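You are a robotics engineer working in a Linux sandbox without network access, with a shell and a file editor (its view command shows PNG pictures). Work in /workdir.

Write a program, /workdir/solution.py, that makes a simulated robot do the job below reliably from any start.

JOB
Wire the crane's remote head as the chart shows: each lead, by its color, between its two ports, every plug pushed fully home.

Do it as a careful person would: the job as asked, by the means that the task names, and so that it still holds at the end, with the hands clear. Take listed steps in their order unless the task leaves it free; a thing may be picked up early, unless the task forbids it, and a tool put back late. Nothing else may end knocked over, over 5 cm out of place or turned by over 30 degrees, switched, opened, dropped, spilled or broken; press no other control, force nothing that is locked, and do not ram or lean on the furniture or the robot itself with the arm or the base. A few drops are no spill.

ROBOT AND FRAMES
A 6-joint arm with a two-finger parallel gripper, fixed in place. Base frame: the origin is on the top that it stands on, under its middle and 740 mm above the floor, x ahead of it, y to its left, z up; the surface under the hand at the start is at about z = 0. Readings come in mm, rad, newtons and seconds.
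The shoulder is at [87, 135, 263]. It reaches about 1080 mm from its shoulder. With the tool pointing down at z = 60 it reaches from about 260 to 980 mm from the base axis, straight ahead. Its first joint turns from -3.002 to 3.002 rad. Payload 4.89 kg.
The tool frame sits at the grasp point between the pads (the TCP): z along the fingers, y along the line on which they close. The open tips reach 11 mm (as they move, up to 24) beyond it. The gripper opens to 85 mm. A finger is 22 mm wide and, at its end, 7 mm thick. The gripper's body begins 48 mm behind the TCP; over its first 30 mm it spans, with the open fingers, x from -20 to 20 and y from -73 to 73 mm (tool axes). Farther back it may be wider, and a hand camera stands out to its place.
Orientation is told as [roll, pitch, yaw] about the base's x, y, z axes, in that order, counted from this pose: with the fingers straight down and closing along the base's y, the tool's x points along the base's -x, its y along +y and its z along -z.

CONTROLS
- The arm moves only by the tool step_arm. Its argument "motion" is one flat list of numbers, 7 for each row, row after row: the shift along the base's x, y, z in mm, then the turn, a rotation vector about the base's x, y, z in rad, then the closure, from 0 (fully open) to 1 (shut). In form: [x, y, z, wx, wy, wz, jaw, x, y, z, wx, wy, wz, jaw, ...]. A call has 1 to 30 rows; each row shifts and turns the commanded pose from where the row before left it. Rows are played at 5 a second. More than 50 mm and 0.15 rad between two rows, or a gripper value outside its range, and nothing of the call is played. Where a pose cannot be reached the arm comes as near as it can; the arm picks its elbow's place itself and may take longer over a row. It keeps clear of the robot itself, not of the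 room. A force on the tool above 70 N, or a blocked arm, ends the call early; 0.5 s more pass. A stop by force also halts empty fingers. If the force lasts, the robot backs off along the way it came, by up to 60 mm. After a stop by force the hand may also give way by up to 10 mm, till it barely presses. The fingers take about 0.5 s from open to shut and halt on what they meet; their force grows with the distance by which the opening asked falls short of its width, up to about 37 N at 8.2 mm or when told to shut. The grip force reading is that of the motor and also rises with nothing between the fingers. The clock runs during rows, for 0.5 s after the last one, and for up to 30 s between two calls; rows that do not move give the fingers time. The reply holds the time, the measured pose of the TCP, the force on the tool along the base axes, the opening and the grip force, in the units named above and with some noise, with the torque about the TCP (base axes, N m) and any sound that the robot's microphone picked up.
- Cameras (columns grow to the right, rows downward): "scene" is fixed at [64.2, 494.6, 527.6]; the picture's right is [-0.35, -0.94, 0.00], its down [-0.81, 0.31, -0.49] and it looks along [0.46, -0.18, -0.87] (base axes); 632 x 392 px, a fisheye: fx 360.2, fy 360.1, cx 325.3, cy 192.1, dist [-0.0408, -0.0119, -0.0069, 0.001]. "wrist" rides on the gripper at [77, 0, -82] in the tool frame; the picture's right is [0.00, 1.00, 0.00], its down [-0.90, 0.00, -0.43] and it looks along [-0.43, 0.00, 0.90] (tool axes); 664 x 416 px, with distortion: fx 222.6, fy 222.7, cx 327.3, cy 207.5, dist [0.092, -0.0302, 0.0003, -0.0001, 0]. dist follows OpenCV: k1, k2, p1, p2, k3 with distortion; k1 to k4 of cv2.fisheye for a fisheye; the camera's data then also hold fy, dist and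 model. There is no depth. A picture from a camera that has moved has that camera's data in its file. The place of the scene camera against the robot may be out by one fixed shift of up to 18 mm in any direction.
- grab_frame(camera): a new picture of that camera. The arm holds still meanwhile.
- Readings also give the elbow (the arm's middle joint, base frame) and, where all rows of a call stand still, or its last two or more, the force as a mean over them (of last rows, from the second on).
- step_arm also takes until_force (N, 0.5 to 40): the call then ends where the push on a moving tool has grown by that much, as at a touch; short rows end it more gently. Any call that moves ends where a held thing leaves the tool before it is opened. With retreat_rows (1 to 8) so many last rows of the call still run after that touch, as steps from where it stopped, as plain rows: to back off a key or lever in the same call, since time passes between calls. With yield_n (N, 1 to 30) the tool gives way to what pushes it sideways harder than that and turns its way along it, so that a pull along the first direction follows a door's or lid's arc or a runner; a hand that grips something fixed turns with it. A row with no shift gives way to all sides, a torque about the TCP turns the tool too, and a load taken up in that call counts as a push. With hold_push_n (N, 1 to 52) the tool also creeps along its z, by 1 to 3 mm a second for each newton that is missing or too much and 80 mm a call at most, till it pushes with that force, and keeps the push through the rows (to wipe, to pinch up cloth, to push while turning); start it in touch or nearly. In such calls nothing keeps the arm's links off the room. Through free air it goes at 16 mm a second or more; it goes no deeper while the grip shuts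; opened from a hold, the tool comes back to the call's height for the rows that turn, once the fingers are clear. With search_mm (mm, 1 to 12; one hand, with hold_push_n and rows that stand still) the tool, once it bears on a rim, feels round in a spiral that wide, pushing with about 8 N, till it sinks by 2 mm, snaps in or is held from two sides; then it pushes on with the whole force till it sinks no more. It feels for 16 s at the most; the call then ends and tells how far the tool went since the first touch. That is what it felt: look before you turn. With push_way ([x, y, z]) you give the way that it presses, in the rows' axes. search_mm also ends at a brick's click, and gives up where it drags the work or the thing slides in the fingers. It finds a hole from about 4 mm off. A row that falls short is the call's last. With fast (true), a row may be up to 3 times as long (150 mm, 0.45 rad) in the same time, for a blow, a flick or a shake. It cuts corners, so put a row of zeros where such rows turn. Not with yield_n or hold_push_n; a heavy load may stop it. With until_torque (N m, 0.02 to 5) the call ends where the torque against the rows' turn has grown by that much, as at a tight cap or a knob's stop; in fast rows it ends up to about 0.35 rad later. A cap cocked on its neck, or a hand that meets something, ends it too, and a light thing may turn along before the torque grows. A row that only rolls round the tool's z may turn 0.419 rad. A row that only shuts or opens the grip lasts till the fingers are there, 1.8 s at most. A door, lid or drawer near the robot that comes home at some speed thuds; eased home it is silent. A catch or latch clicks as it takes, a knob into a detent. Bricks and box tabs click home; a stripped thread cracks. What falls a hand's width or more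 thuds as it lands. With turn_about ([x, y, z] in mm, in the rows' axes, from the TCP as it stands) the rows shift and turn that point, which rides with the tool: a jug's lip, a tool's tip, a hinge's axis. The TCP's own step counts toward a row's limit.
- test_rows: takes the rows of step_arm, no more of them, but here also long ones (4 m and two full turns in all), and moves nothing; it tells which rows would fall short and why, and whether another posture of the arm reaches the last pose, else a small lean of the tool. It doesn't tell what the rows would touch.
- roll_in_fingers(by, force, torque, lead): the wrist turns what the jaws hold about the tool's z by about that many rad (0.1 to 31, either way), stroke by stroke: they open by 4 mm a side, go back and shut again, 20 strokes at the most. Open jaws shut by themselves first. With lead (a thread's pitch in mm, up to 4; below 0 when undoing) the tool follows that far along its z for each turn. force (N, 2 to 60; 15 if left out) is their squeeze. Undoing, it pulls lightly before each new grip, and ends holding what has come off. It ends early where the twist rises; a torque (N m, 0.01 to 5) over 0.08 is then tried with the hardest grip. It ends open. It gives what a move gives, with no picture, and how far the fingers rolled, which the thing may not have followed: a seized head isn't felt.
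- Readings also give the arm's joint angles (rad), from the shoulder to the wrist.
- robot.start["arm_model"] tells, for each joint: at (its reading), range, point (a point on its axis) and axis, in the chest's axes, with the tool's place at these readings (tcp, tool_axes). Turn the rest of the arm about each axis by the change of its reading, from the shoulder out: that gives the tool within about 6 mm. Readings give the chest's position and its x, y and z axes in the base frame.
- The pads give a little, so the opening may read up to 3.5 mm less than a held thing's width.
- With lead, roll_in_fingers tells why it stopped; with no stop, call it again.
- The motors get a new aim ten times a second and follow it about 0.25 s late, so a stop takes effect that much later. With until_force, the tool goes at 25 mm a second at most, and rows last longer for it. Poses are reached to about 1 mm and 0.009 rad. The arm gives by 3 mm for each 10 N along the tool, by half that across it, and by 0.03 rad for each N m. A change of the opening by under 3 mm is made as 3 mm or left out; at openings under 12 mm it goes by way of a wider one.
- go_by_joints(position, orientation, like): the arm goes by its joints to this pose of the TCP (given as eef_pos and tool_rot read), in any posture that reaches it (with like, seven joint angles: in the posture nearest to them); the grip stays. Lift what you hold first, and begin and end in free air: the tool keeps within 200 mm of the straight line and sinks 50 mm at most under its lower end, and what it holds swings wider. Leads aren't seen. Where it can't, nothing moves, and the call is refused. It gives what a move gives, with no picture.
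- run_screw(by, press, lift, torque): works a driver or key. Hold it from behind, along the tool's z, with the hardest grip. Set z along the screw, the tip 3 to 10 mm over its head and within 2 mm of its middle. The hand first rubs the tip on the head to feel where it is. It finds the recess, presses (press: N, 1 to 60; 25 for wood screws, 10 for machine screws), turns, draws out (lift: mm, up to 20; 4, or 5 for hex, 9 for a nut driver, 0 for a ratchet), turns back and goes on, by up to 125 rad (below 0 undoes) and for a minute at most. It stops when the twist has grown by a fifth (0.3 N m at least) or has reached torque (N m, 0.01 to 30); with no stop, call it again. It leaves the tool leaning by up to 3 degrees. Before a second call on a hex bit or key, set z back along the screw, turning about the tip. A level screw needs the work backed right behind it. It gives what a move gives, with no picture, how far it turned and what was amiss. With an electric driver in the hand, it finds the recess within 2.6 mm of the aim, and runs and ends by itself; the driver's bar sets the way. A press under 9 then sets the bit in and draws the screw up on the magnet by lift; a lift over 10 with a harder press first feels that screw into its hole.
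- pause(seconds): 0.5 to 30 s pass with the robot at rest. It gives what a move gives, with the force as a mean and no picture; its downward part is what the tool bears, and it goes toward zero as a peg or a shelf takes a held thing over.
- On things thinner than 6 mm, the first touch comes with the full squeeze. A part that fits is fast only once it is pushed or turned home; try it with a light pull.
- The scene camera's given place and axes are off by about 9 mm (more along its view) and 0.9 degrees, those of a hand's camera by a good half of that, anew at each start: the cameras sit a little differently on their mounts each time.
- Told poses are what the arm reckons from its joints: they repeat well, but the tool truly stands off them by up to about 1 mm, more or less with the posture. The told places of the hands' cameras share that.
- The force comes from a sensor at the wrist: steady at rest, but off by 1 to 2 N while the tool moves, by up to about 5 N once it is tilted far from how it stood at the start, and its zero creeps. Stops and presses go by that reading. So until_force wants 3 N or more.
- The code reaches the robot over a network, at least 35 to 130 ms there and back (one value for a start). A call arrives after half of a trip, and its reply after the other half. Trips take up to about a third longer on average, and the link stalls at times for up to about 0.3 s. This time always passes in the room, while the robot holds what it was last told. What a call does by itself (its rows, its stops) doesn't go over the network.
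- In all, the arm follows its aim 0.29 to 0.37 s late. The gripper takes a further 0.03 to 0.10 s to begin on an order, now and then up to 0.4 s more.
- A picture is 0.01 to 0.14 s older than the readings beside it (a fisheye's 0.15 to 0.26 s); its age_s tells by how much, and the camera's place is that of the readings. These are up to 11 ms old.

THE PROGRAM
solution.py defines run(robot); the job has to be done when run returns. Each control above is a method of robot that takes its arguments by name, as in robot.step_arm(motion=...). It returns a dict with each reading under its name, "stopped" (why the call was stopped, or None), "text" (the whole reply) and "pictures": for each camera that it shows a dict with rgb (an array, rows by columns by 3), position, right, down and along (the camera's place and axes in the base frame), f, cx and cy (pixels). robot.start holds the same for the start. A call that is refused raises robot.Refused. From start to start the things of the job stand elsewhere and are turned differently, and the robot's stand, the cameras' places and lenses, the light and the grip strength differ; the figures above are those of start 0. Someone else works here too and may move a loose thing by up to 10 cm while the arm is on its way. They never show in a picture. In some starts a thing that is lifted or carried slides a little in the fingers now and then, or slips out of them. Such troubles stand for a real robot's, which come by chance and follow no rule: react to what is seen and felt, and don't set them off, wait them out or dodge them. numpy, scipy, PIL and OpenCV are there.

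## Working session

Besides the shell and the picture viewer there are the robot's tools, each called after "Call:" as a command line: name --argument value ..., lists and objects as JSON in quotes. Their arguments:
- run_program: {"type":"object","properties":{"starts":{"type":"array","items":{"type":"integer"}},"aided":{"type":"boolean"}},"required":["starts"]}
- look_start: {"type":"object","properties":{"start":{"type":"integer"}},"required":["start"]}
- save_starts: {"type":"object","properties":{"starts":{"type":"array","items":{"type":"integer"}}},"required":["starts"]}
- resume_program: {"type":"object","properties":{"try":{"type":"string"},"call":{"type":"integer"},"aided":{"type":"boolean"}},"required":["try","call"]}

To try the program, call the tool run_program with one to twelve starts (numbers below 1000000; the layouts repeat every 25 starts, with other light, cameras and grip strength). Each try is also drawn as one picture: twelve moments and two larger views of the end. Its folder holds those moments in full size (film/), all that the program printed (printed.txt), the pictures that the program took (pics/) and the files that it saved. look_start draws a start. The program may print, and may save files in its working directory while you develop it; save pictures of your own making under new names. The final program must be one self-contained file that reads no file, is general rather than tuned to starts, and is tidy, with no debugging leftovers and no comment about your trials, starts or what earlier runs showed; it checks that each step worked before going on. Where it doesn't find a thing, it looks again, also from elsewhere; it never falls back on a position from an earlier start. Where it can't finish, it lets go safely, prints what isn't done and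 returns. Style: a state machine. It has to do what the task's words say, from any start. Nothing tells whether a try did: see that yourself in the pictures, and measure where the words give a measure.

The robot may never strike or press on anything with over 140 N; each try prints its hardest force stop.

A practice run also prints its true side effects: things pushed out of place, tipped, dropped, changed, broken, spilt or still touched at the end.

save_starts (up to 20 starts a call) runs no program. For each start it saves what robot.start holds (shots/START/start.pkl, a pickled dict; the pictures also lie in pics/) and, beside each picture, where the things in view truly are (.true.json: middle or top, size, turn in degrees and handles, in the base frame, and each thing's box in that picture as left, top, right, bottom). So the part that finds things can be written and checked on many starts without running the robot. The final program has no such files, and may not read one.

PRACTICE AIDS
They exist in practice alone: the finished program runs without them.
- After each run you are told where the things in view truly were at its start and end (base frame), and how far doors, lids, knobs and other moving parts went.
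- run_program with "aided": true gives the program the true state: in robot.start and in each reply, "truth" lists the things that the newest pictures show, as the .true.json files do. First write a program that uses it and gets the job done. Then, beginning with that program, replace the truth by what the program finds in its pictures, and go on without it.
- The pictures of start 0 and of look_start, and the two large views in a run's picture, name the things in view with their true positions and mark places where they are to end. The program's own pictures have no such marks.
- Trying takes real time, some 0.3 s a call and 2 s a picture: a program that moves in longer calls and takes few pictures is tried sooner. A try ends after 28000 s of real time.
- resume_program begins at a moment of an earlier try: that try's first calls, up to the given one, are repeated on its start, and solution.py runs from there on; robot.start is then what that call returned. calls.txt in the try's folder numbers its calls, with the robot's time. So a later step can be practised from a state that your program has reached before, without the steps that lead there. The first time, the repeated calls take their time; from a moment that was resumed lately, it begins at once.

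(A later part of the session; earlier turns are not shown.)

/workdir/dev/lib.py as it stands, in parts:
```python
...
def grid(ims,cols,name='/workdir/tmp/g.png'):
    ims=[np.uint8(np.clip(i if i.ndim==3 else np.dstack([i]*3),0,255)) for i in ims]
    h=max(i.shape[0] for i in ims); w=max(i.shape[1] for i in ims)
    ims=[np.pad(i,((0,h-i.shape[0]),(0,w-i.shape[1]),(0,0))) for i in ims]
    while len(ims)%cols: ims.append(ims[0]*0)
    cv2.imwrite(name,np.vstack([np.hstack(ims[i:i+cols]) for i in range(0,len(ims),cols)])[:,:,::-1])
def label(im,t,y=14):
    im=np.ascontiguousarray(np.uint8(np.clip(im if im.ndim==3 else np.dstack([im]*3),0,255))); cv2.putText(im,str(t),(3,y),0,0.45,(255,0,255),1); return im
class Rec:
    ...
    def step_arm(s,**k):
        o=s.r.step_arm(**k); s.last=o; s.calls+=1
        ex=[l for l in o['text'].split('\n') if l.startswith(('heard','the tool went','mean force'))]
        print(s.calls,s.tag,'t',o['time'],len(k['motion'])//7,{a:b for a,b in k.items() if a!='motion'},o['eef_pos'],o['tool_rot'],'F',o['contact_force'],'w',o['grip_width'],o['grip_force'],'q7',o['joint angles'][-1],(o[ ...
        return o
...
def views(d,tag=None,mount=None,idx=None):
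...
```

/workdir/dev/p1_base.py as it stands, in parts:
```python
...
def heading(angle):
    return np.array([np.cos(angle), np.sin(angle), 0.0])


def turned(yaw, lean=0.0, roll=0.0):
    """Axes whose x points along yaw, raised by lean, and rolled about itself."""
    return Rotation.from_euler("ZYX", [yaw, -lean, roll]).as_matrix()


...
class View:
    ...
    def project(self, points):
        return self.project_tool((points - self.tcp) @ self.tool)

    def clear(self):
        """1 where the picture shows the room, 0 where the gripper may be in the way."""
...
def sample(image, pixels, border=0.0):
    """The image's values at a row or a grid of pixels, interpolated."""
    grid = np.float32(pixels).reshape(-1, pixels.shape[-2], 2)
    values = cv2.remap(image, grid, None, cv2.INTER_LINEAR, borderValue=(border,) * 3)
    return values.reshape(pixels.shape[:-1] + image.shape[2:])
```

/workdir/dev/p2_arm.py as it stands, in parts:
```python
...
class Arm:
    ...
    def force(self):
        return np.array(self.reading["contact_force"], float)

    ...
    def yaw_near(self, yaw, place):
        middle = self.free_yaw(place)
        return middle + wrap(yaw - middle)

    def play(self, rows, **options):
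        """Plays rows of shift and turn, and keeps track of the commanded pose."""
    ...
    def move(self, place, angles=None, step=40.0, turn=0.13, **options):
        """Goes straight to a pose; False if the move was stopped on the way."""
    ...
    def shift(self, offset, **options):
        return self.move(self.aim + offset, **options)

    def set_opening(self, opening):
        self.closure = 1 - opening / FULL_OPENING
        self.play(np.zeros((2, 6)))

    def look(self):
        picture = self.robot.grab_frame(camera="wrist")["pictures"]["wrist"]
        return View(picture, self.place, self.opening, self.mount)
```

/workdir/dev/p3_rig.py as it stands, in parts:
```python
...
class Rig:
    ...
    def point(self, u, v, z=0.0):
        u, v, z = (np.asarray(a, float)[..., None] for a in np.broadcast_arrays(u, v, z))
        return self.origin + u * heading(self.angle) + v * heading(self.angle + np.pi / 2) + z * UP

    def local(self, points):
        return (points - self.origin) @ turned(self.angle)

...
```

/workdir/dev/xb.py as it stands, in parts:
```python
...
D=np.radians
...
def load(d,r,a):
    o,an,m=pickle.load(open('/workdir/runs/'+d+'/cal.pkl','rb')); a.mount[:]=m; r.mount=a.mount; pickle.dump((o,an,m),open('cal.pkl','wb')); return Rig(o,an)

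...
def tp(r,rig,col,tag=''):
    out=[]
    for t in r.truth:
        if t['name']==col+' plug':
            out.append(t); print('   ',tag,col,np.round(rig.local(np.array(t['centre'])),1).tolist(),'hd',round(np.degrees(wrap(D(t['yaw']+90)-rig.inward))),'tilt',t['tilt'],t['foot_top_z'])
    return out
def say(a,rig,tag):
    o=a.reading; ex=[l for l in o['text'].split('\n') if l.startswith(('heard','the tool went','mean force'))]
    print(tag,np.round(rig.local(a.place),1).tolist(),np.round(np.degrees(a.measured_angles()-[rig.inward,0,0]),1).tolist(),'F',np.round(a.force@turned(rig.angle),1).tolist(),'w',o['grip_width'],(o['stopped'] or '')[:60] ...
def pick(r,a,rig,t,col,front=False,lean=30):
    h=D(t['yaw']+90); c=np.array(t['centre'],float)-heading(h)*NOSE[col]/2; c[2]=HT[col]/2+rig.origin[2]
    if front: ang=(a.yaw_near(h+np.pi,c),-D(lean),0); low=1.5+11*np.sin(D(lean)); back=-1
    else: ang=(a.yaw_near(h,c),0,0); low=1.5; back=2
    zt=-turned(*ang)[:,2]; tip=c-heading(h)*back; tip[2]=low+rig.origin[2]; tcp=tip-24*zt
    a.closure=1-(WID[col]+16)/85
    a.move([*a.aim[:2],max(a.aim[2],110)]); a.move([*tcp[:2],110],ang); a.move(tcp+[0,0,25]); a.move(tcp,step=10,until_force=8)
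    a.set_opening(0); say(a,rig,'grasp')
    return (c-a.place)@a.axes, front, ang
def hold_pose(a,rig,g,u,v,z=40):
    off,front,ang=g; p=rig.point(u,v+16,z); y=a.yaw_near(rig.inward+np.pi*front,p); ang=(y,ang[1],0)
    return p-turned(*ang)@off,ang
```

View /workdir/runs/015_start0/film.png

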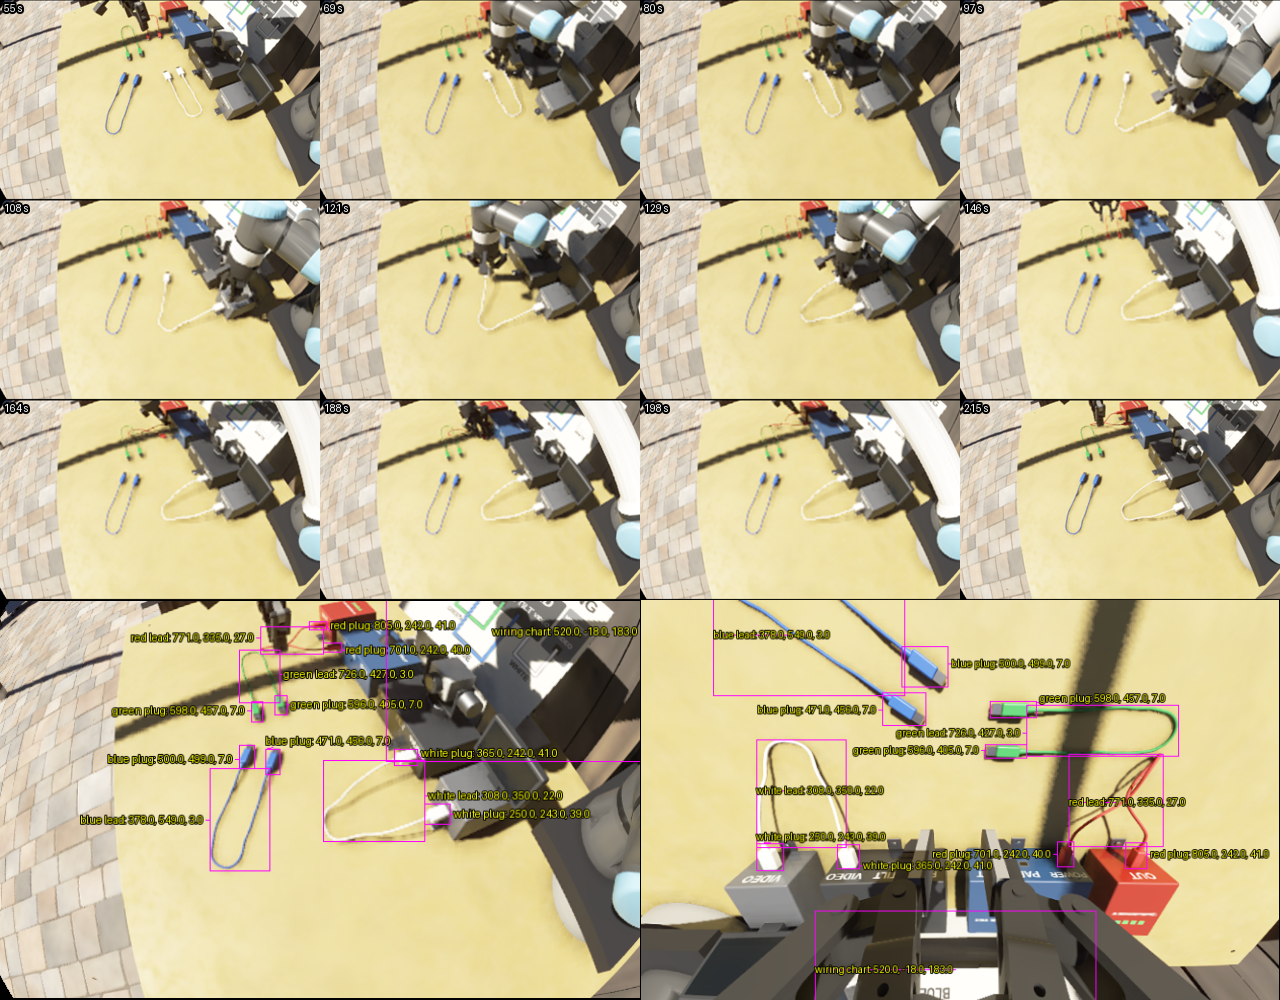

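```bash
cd /workdir; sed -n '12,26p' runs/015_start0/moves.txt | cut -c1-330; ls runs/015_start0 runs/015_start0/film
```

```text
13 PIC 4 
14  t 80.9 2 {} [442.2, 294.6, 88.6] [-0.002, 0.0, 0.019] F [-0.4, 0.0, -0.8] w 20.9 36.9 q7 0.358  []
15 PIC 5 
17 PIC 6 
18  t 95.5 14 {} [249.8, 282.9, 87.6] [0.003, 0.002, -1.572] F [0.3, -0.5, -0.6] w 21.1 36.6 q7 2.149  []
19 PIC 7 
20  t 96.8 2 {} [249.9, 260.6, 58.0] [0.003, 0.002, -1.571] F [0.0, 0.7, -0.1] w 21.1 36.7 q7 2.084  []
21 PIC 8 
22  t 98.5 4 {'until_force': 3} [249.9, 257.6, 58.6] [0.005, 0.004, -1.571] F [0.9, 0.5, 0.2] w 21.1 37.2 q7 2.075 stopped in row 4: the force on the tool changed by as much as was asked; the commanded pos []
23  t 102.3 15 {'hold_push_n': 28, 'push_way': [-0.0006097023171749597, -0.9999998141315249, 0.0]} [250.0, 245.1, 59.3] [0.005, 0.026, -1.569] F [-6.6, 19.9, 3.5] w 20.9 36.8 q7 2.016  ['mean force: [-0.39, 20.26, -2.55]', 'heard: snap']
24 PIC 9 
25  t 104.3 3 {} [250.0, 243.2, 59.6] [0.002, 0.014, -1.573] F [2.9, -1.4, -27.7] w 20.9 37.1 q7 2.021 stopped in row 3: the force on the tool passed its limit at 70 N (the readings are from af ['mean force: [-0.54, 20.05, -0.48]']
26  t 106.5 2 {} [250.4, 243.2, 58.2] [0.005, 0.017, -1.573] F [0.3, 0.0, 0.6] w 35.5 0.0 q7 2.018  ['mean force: [-0.04, 0.26, 0.87]']
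27  t 107.9 3 {} [249.9, 242.5, 129.3] [0.01, 0.007, -1.572] F [-0.6, 0.5, -0.9] w 35.5 0.0 q7 2.026  []
28 PIC 10 
runs/015_start0:
cal.pkl
calls.txt
film
film.png
meta.pkl
moves.txt
pics
printed.txt
solution.py

runs/015_start0/film:
00_55s.png
01_69s.png
02_80s.png
03_97s.png
04_108s.png
05_121s.png
06_129s.png
07_146s.png
08_164s.png
09_188s.png
10_198s.png
11_215s.png
```

```bash
cd /workdir; cat > solution.py <<'E'
import sys; sys.path.insert(0,"/workdir")
from dev.xb import *
def run(robot):
    r=Rec(robot); a=Arm(r); rig=load('013_start0',r,a); a.look()
    def held(col,tag):
        a.look(); t=min([t for t in r.truth if t['name']==col+' plug'],key=lambda t:np.linalg.norm(t['centre']-a.place))
        print('   ',tag,'t',a.reading['time'],'in hand',np.round((t['centre']-a.place)@turned(a.angles[0]),1),'tilt',t['tilt'],t['foot_top_z'],'v',round(rig.local(np.array(t['centre']))[1],1))
    for col,u,front in (('white',-390,False),('white',-275,False),('blue',-60,False),('red',60,True)):
        a.move(rig.point(-110,180,230),(rig.inward,0)); a.look()
        t=max([t for t in tp(r,rig,col) if t['centre'][2]<25],key=lambda t:rig.local(np.array(t['centre']))[1]*(1 if col=='red' else -1))
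        g=pick(r,a,rig,t,col,front); a.shift([0,0,60],step=25)
        n=NOSE[col]; a.move(*hold_pose(a,rig,g,u,n+25,70)); a.move(*hold_pose(a,rig,g,u,n+2)); held(col,'ready')
        home=rig.local(hold_pose(a,rig,g,u,0)[0]); out=heading(rig.angle+np.pi/2); L=[]
        def st(d):
            rows=np.zeros((3,6)); rows[0,:3]=d*out; a.play(rows); t=a.reading['text']
            F=a.force@turned(rig.angle); L.append('%.1f:(%.0f,%.0f,%.0f)%s%s'%(rig.local(a.place)[1]-home[1],*F,'SNAP' if 'snap' in t else '','STOP' if a.reading['stopped'] else '')); return F[1]
        for i in range(25):
            if st(-1.5)>25 or a.reading['stopped']: break
        print(' '.join(L)); L.clear(); held(col,'pushed')
        for i in range(12):
            if st(1.5)<-5 or a.reading['stopped']: break
        print(' '.join(L)); held(col,'pulled')
        a.set_opening(WID[col]+14); a.shift([0,0,70]); held(col,'free')
E
```

```text
(no output)
```

Call:
resume_program --try "013_start0" --call 33 --aided true

```text
start 0: the program ran to its end; ended at 261 s after 147 calls; force stops 1, the hardest at 70 N; side effects: none; picture: runs/016_start0/film.png
truly, at the start (base frame, mm): red lead middle [781.0, 295.0, 3.0]; red plug middle [678.0, 346.0, 7.0], turned 77.0 degrees; red plug middle [666.0, 295.0, 7.0], turned 77.0 degrees; green lead middle [726.0, 426.0, 3.0]; green plug middle [598.0, 457.0, 7.0], turned 88.0 degrees; green plug middle [596.0, 405.0, 7.0], turned 88.0 degrees; blue lead middle [378.0, 549.0, 3.0]; blue plug middle [500.0, 499.0, 7.0], turned -124.0 degrees; blue plug middle [471.0, 456.0, 7.0], turned -124.0 degrees; white lead middle [336.0, 318.0, 3.0]; white plug middle [447.0, 347.0, 7.0], turned -89.0 degrees; white plug middle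 [449.0, 295.0, 7.0], turned -89.0 degrees; wiring chart middle [520.0, -18.0, 183.0], turned -180.0 degrees
truly, at the end (base frame, mm): red lead middle [719.0, 352.0, 15.0]; red plug middle [700.0, 242.0, 40.0], turned 180.0 degrees; red plug middle [654.0, 275.0, 7.0], turned 125.0 degrees; green lead middle [726.0, 426.0, 3.0]; green plug middle [598.0, 457.0, 7.0], turned 88.0 degrees; green plug middle [596.0, 405.0, 7.0], turned 88.0 degrees; blue lead middle [492.0, 386.0, 12.0]; blue plug middle [550.0, 541.0, 7.0], turned -45.0 degrees; blue plug middle [580.0, 240.0, 40.0], turned 180.0 degrees; white lead middle [309.0, 351.0, 19.0]; white plug middle [365.0, 242.0, 39.0], turned -180.0 degrees; white plug middle [250.0, 245.0, 39.0], turned 179.0 degrees; wiring chart middle [520.0, -18.0, 183.0], turned -180.0 degrees
14.5
     white [-199.2, 118.7, 7.4] hd 64 tilt 90 [0.0, 13.0]
     white [-390.1, 14.5, 38.4] hd 0 tilt 95 [30.0, 47.0]
grasp [-205.4, 121.1, 25.0] [63.9, -0.2, 0.2] F [-0.3, -0.1, 0.0] w 21.1  ['mean force: [-0.21, 0.04, -0.06]']
    ready t 119.5 in hand [  6.4   0.2 -18.1] tilt 93 [32.0, 47.0] v 22.6
9.6:(0,0,-0) 8.2:(0,1,-1) 7.2:(0,3,-0) 6.3:(-1,5,0) 4.8:(-0,8,-0) 4.2:(-0,11,-0) 3.8:(0,13,-0) 0.3:(1,8,2)SNAP -0.7:(-1,9,4) -0.7:(1,13,0) -1.0:(0,20,-0) -1.1:(1,23,-1) -1.1:(-1,27,-1)
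    pushed t 138.2 in hand [  5.5   0.1 -18.2] tilt 91 [33.0, 47.0] v 11.6
-1.0:(1,23,-2) -1.0:(0,20,-1) -0.8:(1,13,-1) -0.6:(0,10,-0) -0.6:(2,5,-0) -0.4:(-1,-3,0) -0.2:(1,-7,0)
    pulled t 148.3 in hand [  6.4   0.  -18.4] tilt 93 [32.0, 47.0] v 11.6
    free t 151.9 in hand [  8.6   0.6 -88.6] tilt 93 [32.0, 47.0] v 11.6
     blue [-140.3, 268.7, 7.4] hd 56 tilt 90 [0.0, 14.0]
     blue [-169.2, 225.7, 7.4] hd 56 tilt 90 [0.0, 14.0]
grasp [-176.6, 230.5, 25.9] [56.1, 0.1, 0.0] F [-0.5, 0.5, 0.5] w 15.1  ['mean force: [-0.32, 0.47, 0.65]']
    ready t 168.8 in hand [  9.2  -0.1 -18.7] tilt 90 [33.0, 47.0] v 23.7
13.8:(-0,0,-0) 11.5:(-0,1,-1) 11.0:(1,2,-0) 9.7:(1,4,0) 8.8:(0,6,1) 6.5:(2,4,-0) 6.1:(1,7,0) 5.2:(1,9,0) 4.3:(2,12,-1) 3.8:(0,15,-1) 0.3:(0,8,-1)SNAP -0.2:(0,12,-0) -0.3:(1,14,-1) -0.5:(1,21,-1) -0.5:(-0,25,-1) -0.6:(1,28,-2)
    pushed t 191.8 in hand [  7.9   0.2 -18.9] tilt 89 [33.0, 48.0] v 9.7
-0.6:(-0,25,-2) -0.5:(1,22,-2) -0.4:(-1,16,-1) -0.4:(0,12,-1) -0.3:(-1,9,-0) -0.2:(-0,1,-0) -0.1:(2,-3,-3) 0.3:(1,-6,-2)
    pulled t 203.3 in hand [  8.8   0.1 -18.2] tilt 90 [33.0, 47.0] v 9.7
    free t 206.7 in hand [ 11.2   0.3 -88.6] tilt 90 [33.0, 47.0] v 9.7
     red [37.8, 115.8, 7.4] hd -103 tilt 90 [0.0, 13.0]
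     red [25.9, 64.8, 7.4] hd -103 tilt 90 [0.0, 13.0]
grasp [53.5, 112.7, 28.1] [77.3, -30.0, 0.2] F [0.2, -0.5, 0.6] w 13.2  ['mean force: [0.1, -0.52, 0.32]']
    ready t 225.7 in hand [-16.2   0.5 -21.2] tilt 89 [33.0, 47.0] v 22.8
11.4:(-1,1,-1) 9.7:(1,3,-1) 8.5:(2,5,-2) 8.2:(2,6,-2) 7.0:(2,8,-2) 5.9:(3,9,-2) 5.4:(3,11,-3) 4.6:(4,13,-1) 4.0:(2,16,-0) 0.6:(3,10,-1)SNAP 0.5:(5,14,-4) 0.4:(4,17,-4) 0.4:(4,20,-3) 0.3:(4,25,-4)
    pushed t 245.8 in hand [-15.5  -0.3 -21.2] tilt 88 [33.0, 48.0] v 11.8
0.3:(4,19,-3) 0.4:(3,17,-2) 0.4:(5,14,-4) 0.5:(2,9,-3) 0.6:(4,6,-3) 0.6:(2,3,-2) 0.8:(3,-3,-1) 0.9:(2,-5,-0)
    pulled t 257.3 in hand [-16.1  -0.1 -21.2] tilt 89 [33.0, 47.0] v 11.8
    free t 261.1 in hand [-18.1  -1.1 -91.4] tilt 89 [33.0, 47.0] v 11.8
```

```bash
cd /workdir; head -18 runs/016_start0/printed.txt | cut -c1-450
```

```text
     white [-193.2, 116.7, 7.4] hd 91 tilt 90 [0.0, 13.0]
     white [-191.1, 64.7, 7.4] hd 91 tilt 90 [0.0, 13.0]
grasp [-197.9, 64.2, 25.8] [91.1, -0.0, -0.1] F [0.5, -0.3, 0.4] w 21.1  ['mean force: [0.7, -0.31, 0.5]']
    ready t 73.8 in hand [  6.6  -0.5 -19.1] tilt 94 [32.0, 48.0] v 22.5
9.5:(-0,1,0) 8.5:(-1,3,-8) 7.2:(2,2,-5) 6.3:(1,4,-12) 5.6:(5,9,-17) 3.3:(-9,2,25) 1.9:(-2,5,-8) 1.3:(5,13,-23) -0.5:(-1,9,-3) -0.7:(-1,12,-4) -2.8:(-5,5,-1)SNAP -4.3:(-2,6,-9) -5.9:(-12,2,30) -6.3:(-5,-6,-4)STOP
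    pushed t 94.2 in hand [  0.5   0.  -20.7] tilt 94 [31.0, 47.0] v 11.5
-5.1:(-4,5,20) -3.9:(-9,-7,14)
    pulled t 97.2 in hand [  0.9   0.2 -19.7] tilt 94 [31.0, 47.0] v 13.5
    free t 101.7 in hand [  0.   -0.1 -91.5] tilt 95 [30.0, 47.0] v 14.5
     white [-199.2, 118.7, 7.4] hd 64 tilt 90 [0.0, 13.0]
     white [-390.1, 14.5, 38.4] hd 0 tilt 95 [30.0, 47.0]
grasp [-205.4, 121.1, 25.0] [63.9, -0.2, 0.2] F [-0.3, -0.1, 0.0] w 21.1  ['mean force: [-0.21, 0.04, -0.06]']
    ready t 119.5 in hand [  6.4   0.2 -18.1] tilt 93 [32.0, 47.0] v 22.6
9.6:(0,0,-0) 8.2:(0,1,-1) 7.2:(0,3,-0) 6.3:(-1,5,0) 4.8:(-0,8,-0) 4.2:(-0,11,-0) 3.8:(0,13,-0) 0.3:(1,8,2)SNAP -0.7:(-1,9,4) -0.7:(1,13,0) -1.0:(0,20,-0) -1.1:(1,23,-1) -1.1:(-1,27,-1)
    pushed t 138.2 in hand [  5.5   0.1 -18.2] tilt 91 [33.0, 47.0] v 11.6
-1.0:(1,23,-2) -1.0:(0,20,-1) -0.8:(1,13,-1) -0.6:(0,10,-0) -0.6:(2,5,-0) -0.4:(-1,-3,0) -0.2:(1,-7,0)
    pulled t 148.3 in hand [  6.4   0.  -18.4] tilt 93 [32.0, 47.0] v 11.6
    free t 151.9 in hand [  8.6   0.6 -88.6] tilt 93 [32.0, 47.0] v 11.6
```

```bash
cd /workdir; sed -n '1,26p' runs/016_start0/moves.txt | cut -c1-150; sed -n '44,50p' runs/016_start0/calls.txt | cut -c1-100; python - <<'E'
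import pickle
o=pickle.load(open('shots/0/start.pkl','rb')) if __import__('os').path.exists('shots/0/start.pkl') else None
print(o['arm_model'] if o else None)
E
```

```text
1 PIC 0 
2  t 57.6 5 {} [530.6, 410.0, 229.8] [0.0, 0.007, -1.574] F [-0.5, 0.2, -0.2] w 85.2 0.0 q7 2.072  []
3 PIC 1 
4  t 58.9 2 {} [530.5, 410.1, 229.6] [-0.004, -0.002, -1.574] F [-0.5, -0.5, -0.1] w 36.7 0.1 q7 2.073  []
5  t 62.5 14 {} [442.6, 293.7, 109.8] [-0.002, 0.002, 0.019] F [0.8, 0.3, -0.7] w 36.7 0.0 q7 0.354  []
6  t 64.0 3 {} [442.0, 294.6, 50.6] [-0.002, 0.002, 0.019] F [0.4, -0.2, 0.1] w 36.7 0.0 q7 0.358  []
7  t 66.0 4 {'until_force': 8} [442.2, 294.5, 25.2] [-0.002, 0.002, 0.019] F [0.8, -0.1, 0.2] w 36.7 0.1 q7 0.358  []
8  t 67.4 2 {} [442.2, 294.5, 25.4] [-0.002, 0.0, 0.019] F [0.5, -0.3, 0.4] w 21.1 36.7 q7 0.358  ['mean force: [0.7, -0.31, 0.5]']
9  t 69.0 4 {} [442.0, 294.7, 85.0] [-0.002, 0.002, 0.019] F [0.0, 0.0, -1.6] w 21.1 37.1 q7 0.358  []
10  t 72.6 14 {} [249.3, 282.7, 88.5] [0.004, -0.002, -1.573] F [0.0, 0.5, 0.2] w 21.1 36.8 q7 2.15  []
11  t 73.8 2 {} [249.5, 259.6, 59.1] [0.004, -0.002, -1.571] F [0.1, 0.0, -0.4] w 21.1 36.5 q7 2.084  []
12 PIC 2 
13  t 75.4 3 {} [249.9, 258.3, 59.1] [0.004, -0.002, -1.571] F [-0.1, 0.6, 0.3] w 21.1 36.4 q7 2.079  ['mean force: [-0.19, 0.27, 0.31]']
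14  t 76.8 3 {} [249.8, 257.3, 58.3] [0.003, 0.004, -1.571] F [-0.8, 3.5, -7.7] w 21.1 36.6 q7 2.072  ['mean force: [-0.15, 1.7, -2.75]']
15  t 78.2 3 {} [250.5, 256.0, 58.0] [0.001, 0.004, -1.573] F [1.6, 2.2, -4.6] w 21.1 36.8 q7 2.068  ['mean force: [-0.15, 3.5, -3.95]']
16  t 79.6 3 {} [249.9, 255.1, 59.7] [0.003, 0.002, -1.571] F [0.8, 3.5, -12.0] w 20.9 37.0 q7 2.066  ['mean force: [0.33, 4.7, -3.54]']
17  t 81.0 3 {} [250.4, 254.4, 59.7] [0.0, 0.003, -1.573] F [4.6, 9.2, -16.8] w 20.9 36.2 q7 2.065  ['mean force: [-0.88, 8.38, 0.8]']
18  t 82.5 3 {} [250.0, 252.1, 59.0] [0.005, 0.007, -1.569] F [-9.0, 1.8, 24.8] w 20.9 37.1 q7 2.053  ['mean force: [-1.16, 7.15, 0.78]']
19  t 83.9 3 {} [249.7, 250.7, 58.0] [0.004, 0.011, -1.569] F [-2.4, 5.3, -7.8] w 20.9 36.8 q7 2.046  ['mean force: [-0.24, 8.72, -4.15]']
20  t 85.3 3 {} [249.8, 250.1, 58.2] [0.002, 0.012, -1.571] F [5.5, 12.5, -23.4] w 20.9 36.8 q7 2.044  ['mean force: [-0.15, 9.92, -5.82]']
21  t 86.8 3 {} [249.9, 248.3, 57.9] [0.004, 0.011, -1.571] F [-0.8, 8.6, -3.3] w 20.9 37.0 q7 2.04  ['mean force: [-0.15, 7.82, -3.21]']
22  t 88.2 3 {} [249.9, 248.1, 58.0] [0.004, 0.014, -1.571] F [-0.9, 12.3, -3.6] w 20.9 37.5 q7 2.037  ['mean force: [-0.63, 12.06, -3.5]']
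23  t 89.6 3 {} [250.1, 246.0, 59.2] [0.004, 0.01, -1.571] F [-5.2, 5.3, -0.9] w 20.9 36.3 q7 2.03  ['mean force: [-1.35, 11.17, -2.5]', 'heard: snap'
24  t 91.0 3 {} [250.3, 244.5, 59.9] [0.002, 0.01, -1.571] F [-2.4, 5.6, -9.2] w 20.9 36.7 q7 2.025  ['mean force: [-1.03, 12.07, -0.78]']
25  t 92.5 3 {} [250.1, 242.9, 59.1] [0.005, 0.012, -1.569] F [-12.4, 2.2, 30.5] w 20.9 36.6 q7 2.019  ['mean force: [-0.71, 11.82, -0.13]']
26  t 94.2 3 {} [250.0, 242.5, 59.7] [0.0, 0.0, -1.569] F [-5.4, -5.8, -3.9] w 20.9 36.0 q7 2.026 stopped in row 3: the force on the tool passed its l
44 73.8 s step_arm
45 74.0 s grab_frame
46 75.4 s step_arm
47 76.8 s step_arm
48 78.2 s step_arm
49 79.6 s step_arm
50 81.0 s step_arm
{'at': [-0.19373, -0.307, 0.0, 2.08183, 1.77535, 1.5708, -0.19286], 'range': [[-2.96706, 2.96706], [-1.65806, 1.95477], [0.0, 0.0], [0.03491, 2.86234], [-1.15192, 4.76475], [-2.96706, 2.96706], [-3.05433, 3.05433]], 'point': [[60.0, 0.0, 0.0], [86.6, 135.4, 0.0], [86.6, 135.4, 0.0], [-64.7, 31.6, 405.2], [312.0, -42.3, 325.8], [336.4, 82.3, 325.8], [434.6, 63.1, 225.8]], 'axis': [[0.0, 0.0, 1.0], [0.1925, 0.9813, 0.0], [0.0, 0.0, 0.0], [0.1925, 0.9813, 0.0], [-0.1925, -0.9813, 0.0], [-0.9813, 0.1925, -0.0006], [0.0006, 0.0, -1.0]], 'slides': [False, False, False, False, False, False, False], 'tcp': [434.7, 63.1, 83.8], 'tool_axes': [[-1.0, 0.0008, -0.0006], [0.0008, 1.0, 0.0], [0.0006, 0.0, -1.0]]}
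```

```bash
cd /workdir; python - <<'E'
s=open('dev/xb.py').read()
s=s.replace("    else: ang=(a.yaw_near(h,c),0,0); low=1.5; back=2","    else: ang=(a.yaw_near(h,c),D(blean),0); low=1.5+11*abs(np.sin(D(blean))); back=2 if blean==0 else -1").replace("front=False,lean=30)","front=False,lean=30,blean=0)")
open('dev/xb.py','w').write(s)
E
cat > solution.py <<'E'
import sys; sys.path.insert(0,"/workdir")
from dev.xb import *
def run(robot):
    r=Rec(robot); a=Arm(r); rig=load('013_start0',r,a); a.look(); col='white'; u=-390; n=9
    out=heading(rig.angle+np.pi/2)
    def held(tag):
        a.look(); t=min([t for t in r.truth if t['name']==col+' plug'],key=lambda t:np.linalg.norm(t['centre']-a.place))
        print('   ',tag,'in hand',np.round((t['centre']-a.place)@turned(a.angles[0]),1),'tilt',t['tilt'],t['foot_top_z'],'v',round(rig.local(np.array(t['centre']))[1],1)); return t
    t=min(tp(r,rig,col),key=lambda t:rig.local(np.array(t['centre']))[1])
    for name,bl in (('lean',25),('lean',40),('soft',0),('quick',0),('behind',0)):
        print(name,bl)
        g=pick(r,a,rig,t,col,False,blean=bl); a.shift([0,0,45],step=25)
        a.move(*hold_pose(a,rig,g,u,n+25,55)); a.move(*hold_pose(a,rig,g,u,n+2)); held('ready')
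        home=rig.local(hold_pose(a,rig,g,u,0)[0]); L=[]
        def st(d):
            rows=np.zeros((3,6)); rows[0,:3]=d*out; a.play(rows); t=a.reading['text']
            F=a.force@turned(rig.angle); L.append('%.1f:(%.0f,%.0f,%.0f)%s%s'%(rig.local(a.place)[1]-home[1],*F,'SNAP' if 'snap' in t else '','STOP' if a.reading['stopped'] else '')); return F[1]
        if name=='soft': a.set_opening(16.5); print(a.reading['grip_force'])
        if name in('lean','soft'):
            for i in range(8):
                if st(-2.5)>25 or a.reading['stopped']: break
        if name=='quick':
            m=[]
            for d,j in [(-5,1)]*4+[(0,1),(0,0.6),(5,0.6),(0,.6)]: m+=[*(d*out),0,0,0,j]
            a.reading=r.step_arm(motion=[float(x) for x in m]); a.aim=a.place; a.closure=.6; say(a,rig,'quick')
        if name=='behind':
            st(-7); st(0); a.set_opening(35); held('half'); a.shift(31*out); a.set_opening(11); held('half2'); L.append('|')
            for i in range(14):
                if st(-2.5)>25 or a.reading['stopped']: break
            a.shift(10*out)
        print(' '.join(L)); a.set_opening(35); a.shift([0,0,40]); t=held('free')
        if name=='behind': break
        g=((0,0,-18.5),False,(0,0,0)); a.move(*hold_pose(a,rig,g,u,-1,70)); a.move(*hold_pose(a,rig,g,u,-1)); a.set_opening(0); a.shift(40*out); a.move(*hold_pose(a,rig,g,u,70,8)); a.set_opening(35); a.shift([0,0,40]); t=held('table')
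E
```

```text
(no output)
```

Call:
resume_program --try "013_start0" --call 33 --aided true

```text
start 0: the program ran to its end; ended at 243 s after 138 calls; force stops 1, the hardest at 70 N; side effects: none; picture: runs/017_start0/film.png
truly, at the start (base frame, mm): red lead middle [781.0, 295.0, 3.0]; red plug middle [678.0, 346.0, 7.0], turned 77.0 degrees; red plug middle [666.0, 295.0, 7.0], turned 77.0 degrees; green lead middle [726.0, 426.0, 3.0]; green plug middle [598.0, 457.0, 7.0], turned 88.0 degrees; green plug middle [596.0, 405.0, 7.0], turned 88.0 degrees; blue lead middle [378.0, 549.0, 3.0]; blue plug middle [500.0, 499.0, 7.0], turned -124.0 degrees; blue plug middle [471.0, 456.0, 7.0], turned -124.0 degrees; white lead middle [336.0, 318.0, 3.0]; white plug middle [447.0, 347.0, 7.0], turned -89.0 degrees; white plug middle [449.0, 295.0, 7.0], turned -89.0 degrees; wiring chart middle [520.0, -18.0, 183.0], turned -180.0 degrees
truly, at the end (base frame, mm): red lead middle [781.0, 295.0, 3.0]; red plug middle [678.0, 346.0, 7.0], turned 77.0 degrees; red plug middle [666.0, 295.0, 7.0], turned 77.0 degrees; green lead middle [726.0, 426.0, 3.0]; green plug middle [598.0, 457.0, 7.0], turned 88.0 degrees; green plug middle [596.0, 405.0, 7.0], turned 88.0 degrees; blue lead middle [378.0, 549.0, 3.0]; blue plug middle [500.0, 499.0, 7.0], turned -124.0 degrees; blue plug middle [471.0, 456.0, 7.0], turned -124.0 degrees; white lead middle [225.0, 359.0, 4.0]; white plug middle [289.0, 267.0, 7.0], turned -150.0 degrees; white plug middle [318.0, 309.0, 7.0], turned -108.0 degrees; wiring chart middle [520.0, -18.0, 183.0], turned -180.0 degrees
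     white [-193.2, 116.7, 7.4] hd 91 tilt 90 [0.0, 13.0]
     white [-191.1, 64.7, 7.4] hd 91 tilt 90 [0.0, 13.0]
lean 25
grasp [-201.9, 65.2, 57.2] [90.6, 25.5, 0.4] F [0.2, 0.6, -0.4] w 0.0  ['mean force: [0.31, 0.63, -0.31]']
    ready in hand [-31.8 197.7 -83.4] tilt 90 [0.0, 13.0] v 64.7
8.6:(-0,0,-1) 6.1:(-0,1,-1) 3.9:(-1,1,-1) 1.3:(-1,1,-2) -0.7:(-1,1,-0) -2.3:(0,7,-1) -2.5:(-0,13,-0) -2.6:(-2,20,-1)
    free in hand [ -51.7  198.  -123.1] tilt 90 [0.0, 13.0] v 64.7
    table in hand [-31.8 208.6 -58.5] tilt 90 [0.0, 13.0] v 117.7
lean 40
grasp [-200.4, 120.2, 28.8] [89.2, 40.3, 0.2] F [0.4, 1.2, 0.2] w 21.1  ['mean force: [0.55, 1.22, 0.1]']
    ready in hand [ 18.1   0.  -21.6] tilt 90 [33.0, 47.0] v 22.5
8.8:(-1,1,-1) 8.7:(-2,7,-2) 8.5:(-3,15,-4) 8.4:(-3,21,-3) 8.0:(-4,28,-5)
    free in hand [  6.5  16.8 -93. ] tilt 89 [0.0, 17.0] v 21.5
    table in hand [ 58.3  35.9 -59. ] tilt 89 [0.0, 13.0] v 27.6
soft 0
grasp [-355.1, 33.8, 25.7] [12.2, -0.1, -0.1] F [-0.3, -0.4, 1.0] w 20.9  ['mean force: [-0.09, -0.16, 0.79]']
    ready in hand [  5.5  -0.6 -18.7] tilt 90 [33.0, 47.0] v 23.5
15.8
8.6:(-1,1,1) 7.0:(-0,4,-0) 5.9:(-2,8,-0) 3.5:(-3,9,8) -0.3:(-5,2,10)SNAP -2.1:(-1,5,-8) -2.9:(-3,15,1) -3.6:(-3,20,-1)
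    free in hand [ -1.    0.4 -44.3] tilt 90 [33.0, 47.0] v 11.5
    table in hand [  4.7   1.  -58.7] tilt 89 [0.0, 14.0] v 81.5
quick 0
grasp [-388.9, 88.3, 25.8] [-1.0, 0.1, 0.0] F [0.1, 0.1, 0.2] w 20.9  ['mean force: [0.07, 0.2, 0.4]']
    ready in hand [  7.1  -0.5 -18.8] tilt 89 [33.0, 47.0] v 22.5
quick [-389.7, 14.4, 59.5] [-0.0, -0.0, -0.2] F [0.3, 0.3, -0.1] w 34.1  ['heard: snap']

    free in hand [  2.4   0.1 -59. ] tilt 90 [34.0, 47.0] v 11.5
    table in hand [  4.4   0.1 -58.7] tilt 89 [0.0, 14.0] v 81.5
behind 0
grasp [-390.3, 87.7, 25.5] [0.9, -0.0, 0.1] F [0.0, -0.3, 0.7] w 20.9  ['mean force: [0.13, -0.2, 0.55]']
    ready in hand [  6.3   0.1 -18.1] tilt 89 [34.0, 48.0] v 22.5
    half in hand [-12.3  38.2 -53.3] tilt 88 [0.0, 14.0] v 36.6
    half2 in hand [ 16.2  39.1 -52. ] tilt 88 [0.0, 14.0] v 36.6
6.3:(-8,5,17) 6.2:(-1,10,5) | 32.8:(0,-0,0) 30.5:(0,0,-0) 27.5:(-0,0,0) 25.4:(-0,0,-1) 22.8:(-0,0,-0) 19.7:(-0,0,-0) 17.7:(-0,0,-0) 15.4:(-0,-0,-0) 12.5:(-0,-0,-0) 10.3:(-0,-0,-1) 7.3:(-1,-0,0) 5.2:(-0,0,-0) 2.5:(0,0,-0) 0.7:(0,-0,0)
    free in hand [ -9.2  38.9 -91.7] tilt 88 [0.0, 14.0] v 36.6
```

```bash
cd /workdir; grep -n "limit" runs/017_start0/moves.txt | cut -c1-200; cat > tmp/b1.py <<'E'
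from dev.lib import *
C=pickle.load(open('tmp/cal.pkl','rb'))
ims=[]
u,v=np.meshgrid(np.arange(-440,260,1.45),np.arange(400,-10,-1.45))
for d,(o,a,m) in C.items():
    if d.endswith('23'): o=np.array([230,-690,0.]); a=-np.pi/2
    rig=Rig(o,a); best=np.zeros(u.shape); im=np.zeros(u.shape+(3,),np.uint8)
    for w in views(d,'survey',mount=m):
        P=rig.point(u,v,3); px=w.project(P); q=sample(w.clear(),px)/(1+np.linalg.norm(P-w.place,axis=-1))
        s=sample(w.rgb,px); k=q>best; im[k]=s[k]; best[k]=q[k]
    im=np.uint8(255*(im/255.)**.75)
    for p in PORTS: cv2.circle(im,(int((p.u+440)/1.45),int(400/1.45)),4,{'red':(255,0,0),'green':(0,200,0),'blue':(0,0,255),'white':(255,255,255)}[p.colour],-1)
    ims.append(label(im,d.split('start')[-1]))
grid(ims,4)
E
python tmp/b1.py
```

```text
74:74  t 163.3 3 {} [249.6, 241.0, 84.3] [0.004, 0.007, -1.569] F [0.5, 0.1, -0.2] w 35.3 0.0 q7 2.018 stopped in row 3: the force on the tool passed its limit at 70 N (the readings are from af []
```

View /workdir/tmp/g.png

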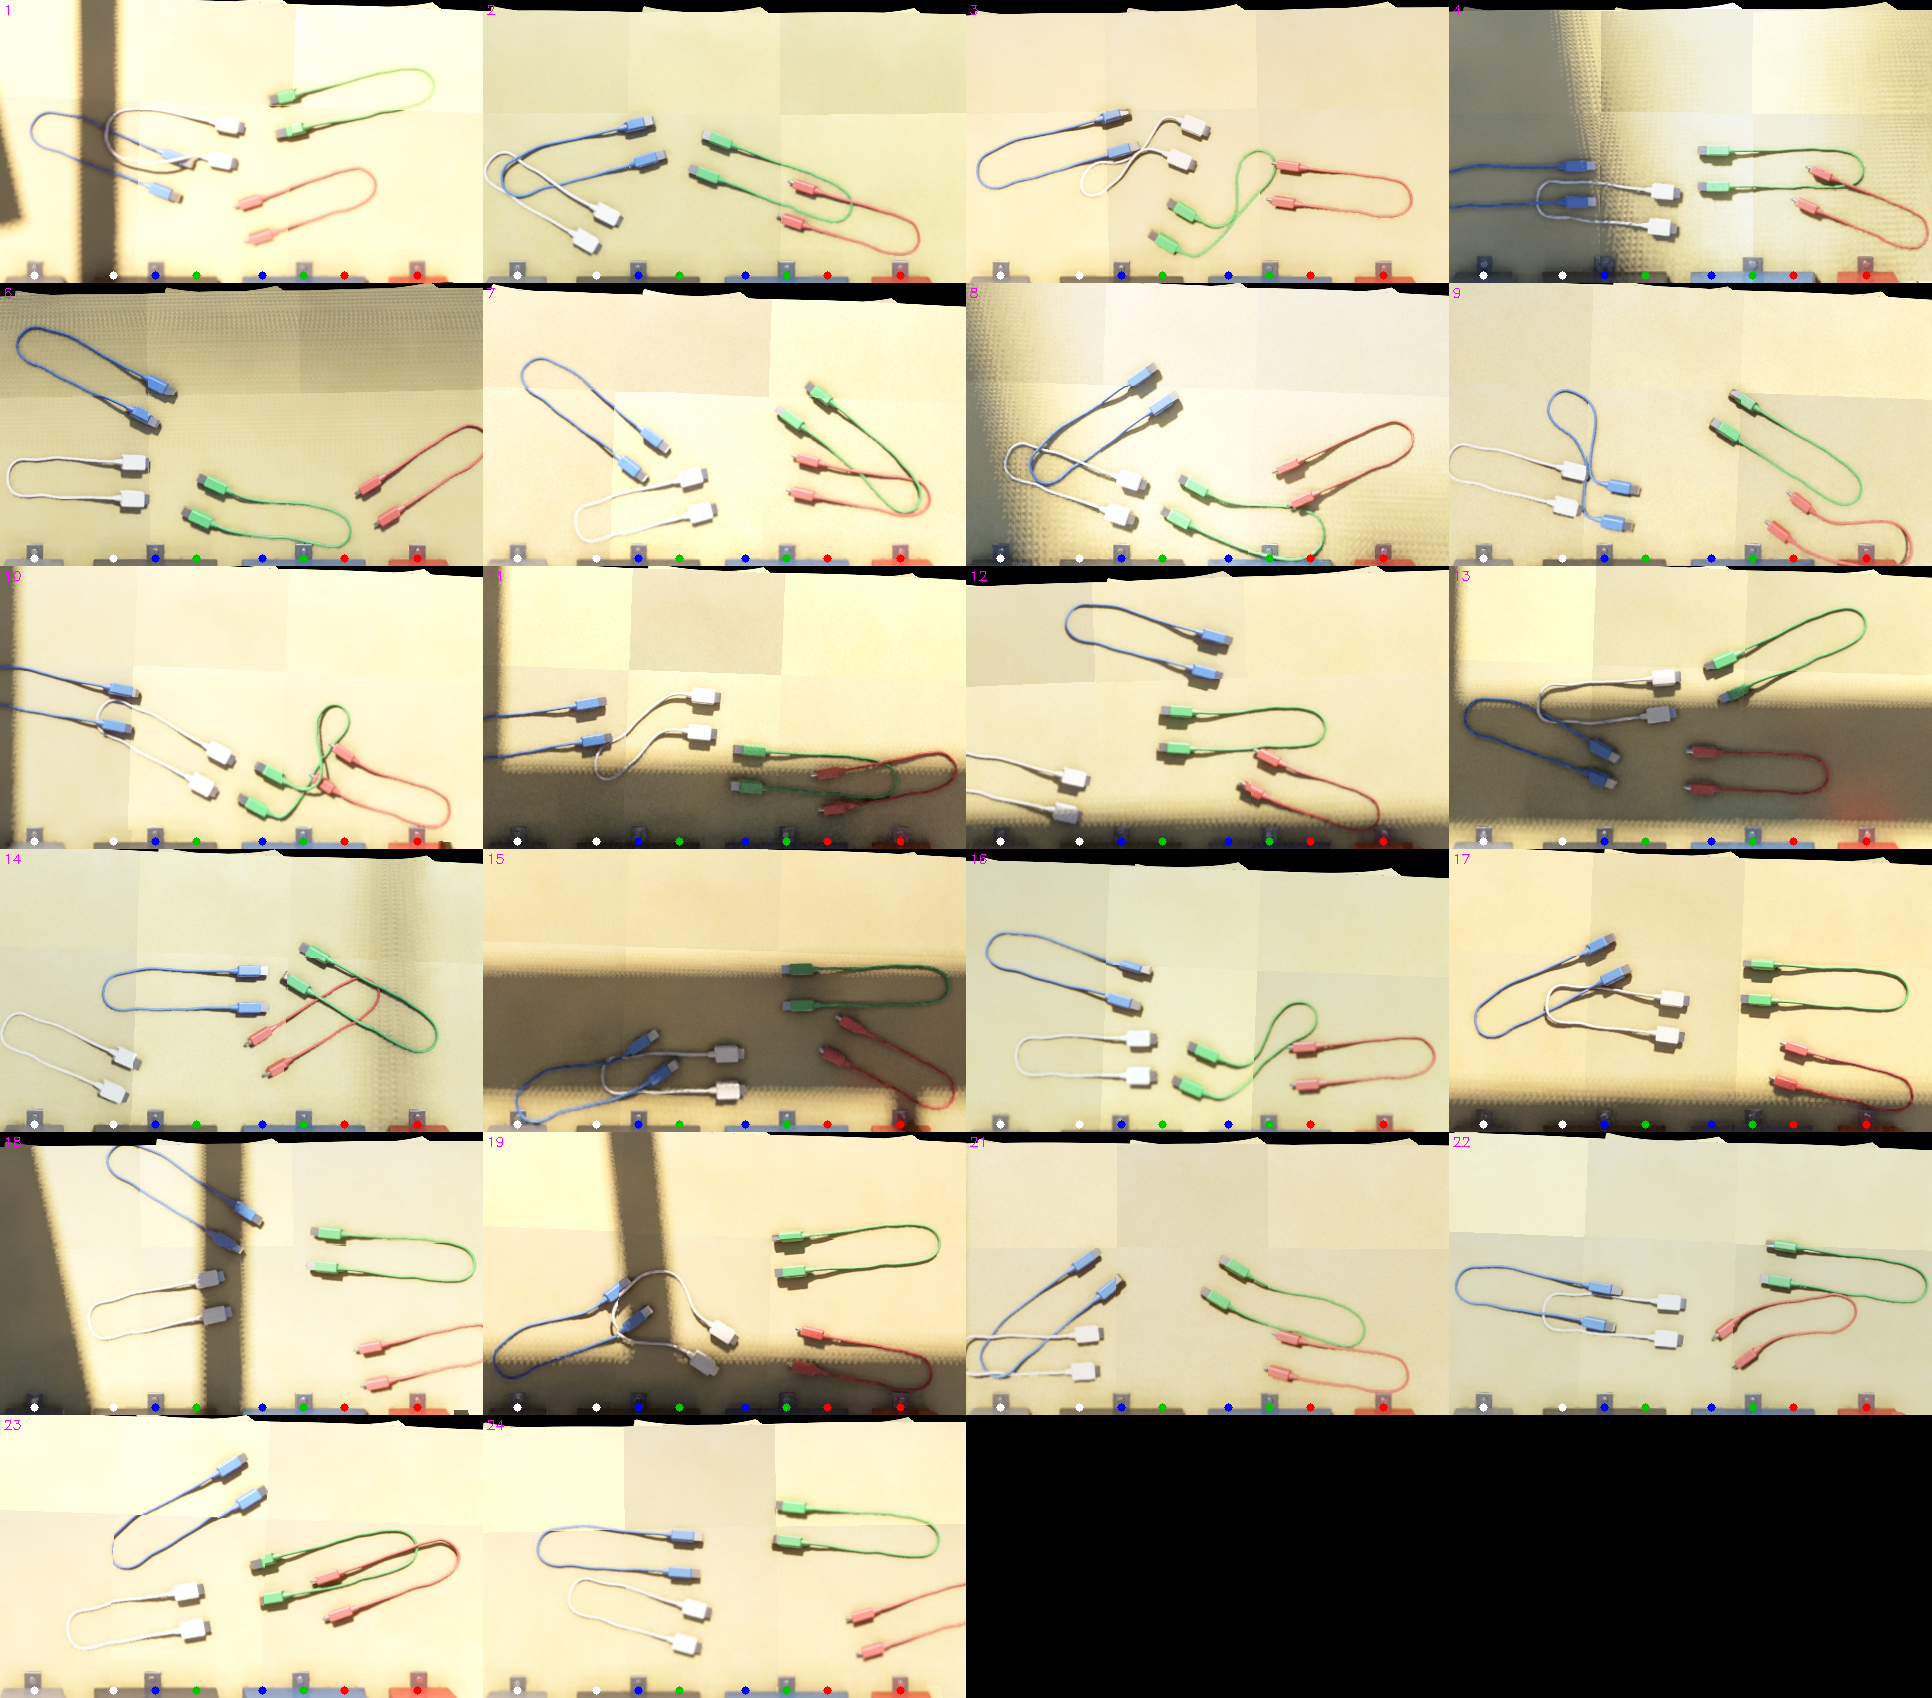

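```bash
cd /workdir; cat > tmp/b2.py <<'E'
from dev.lib import *
C=pickle.load(open('tmp/cal.pkl','rb'))
ims=[]
for d,(o,a,m) in C.items():
    if d.endswith('23'): continue
    for w in [views(d,'plugA white',mount=m)[0],views(d,'plugB white',mount=m)[-1]]:
        t=min([t for t in w.truth if t['name']=='white plug'],key=lambda t:np.linalg.norm(t['centre']-w.tcp))
        x,y=np.int32(w.project(np.array(t['centre'])))
        c=w.rgb[y-60:y+40,x-40:x+40]; f=np.float32(c)
        ratio=(f[...,2]+5)/(f[...,1]+5)
        ims+= [label(cv2.resize(c,None,fx=2,fy=2,interpolation=cv2.INTER_CUBIC),d.split('start')[-1]),cv2.resize((ratio-.5)*400,None,fx=2,fy=2)]
    print(d[-3:],w.rgb[y,x],w.rgb[y-40,x+30],end=' | ')
grid(ims,12)
E
python tmp/b2.py
```

```text
rt1 [255 255 255] [255 255 211] | rt2 [232 236 236] [215 207 151] | rt3 [255 254 251] [255 237 185] | rt4 [253 254 252] [208 189 126] | rt6 [234 236 239] [213 201 145] | rt7 [255 251 248] [245 229 179] | rt8 [253 249 248] [255 246 201] | rt9 [79 81 96] [213 199 146] | t10 [255 255 255] [255 253 204] | t11 [255 253 248] [240 222 170] | t12 [ 99 100 105] [232 216 158] | t13 [102 104 110] [138 121  75] | t14 [ 81  87 106] [221 217 171] | t15 [244 233 220] [70 59 38] | t16 [113 112 111] [212 206 158] | t17 [255 255 255] [253 232 165] | t18 [118 117 120] [255 238 165] | t19 [92 87 92] [247 219 150] | t21 [90 84 82] [231 217 168] | t22 [ 98 106 120] [224 219 177] | t24 [165 154 149] [254 240 188] | 
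```

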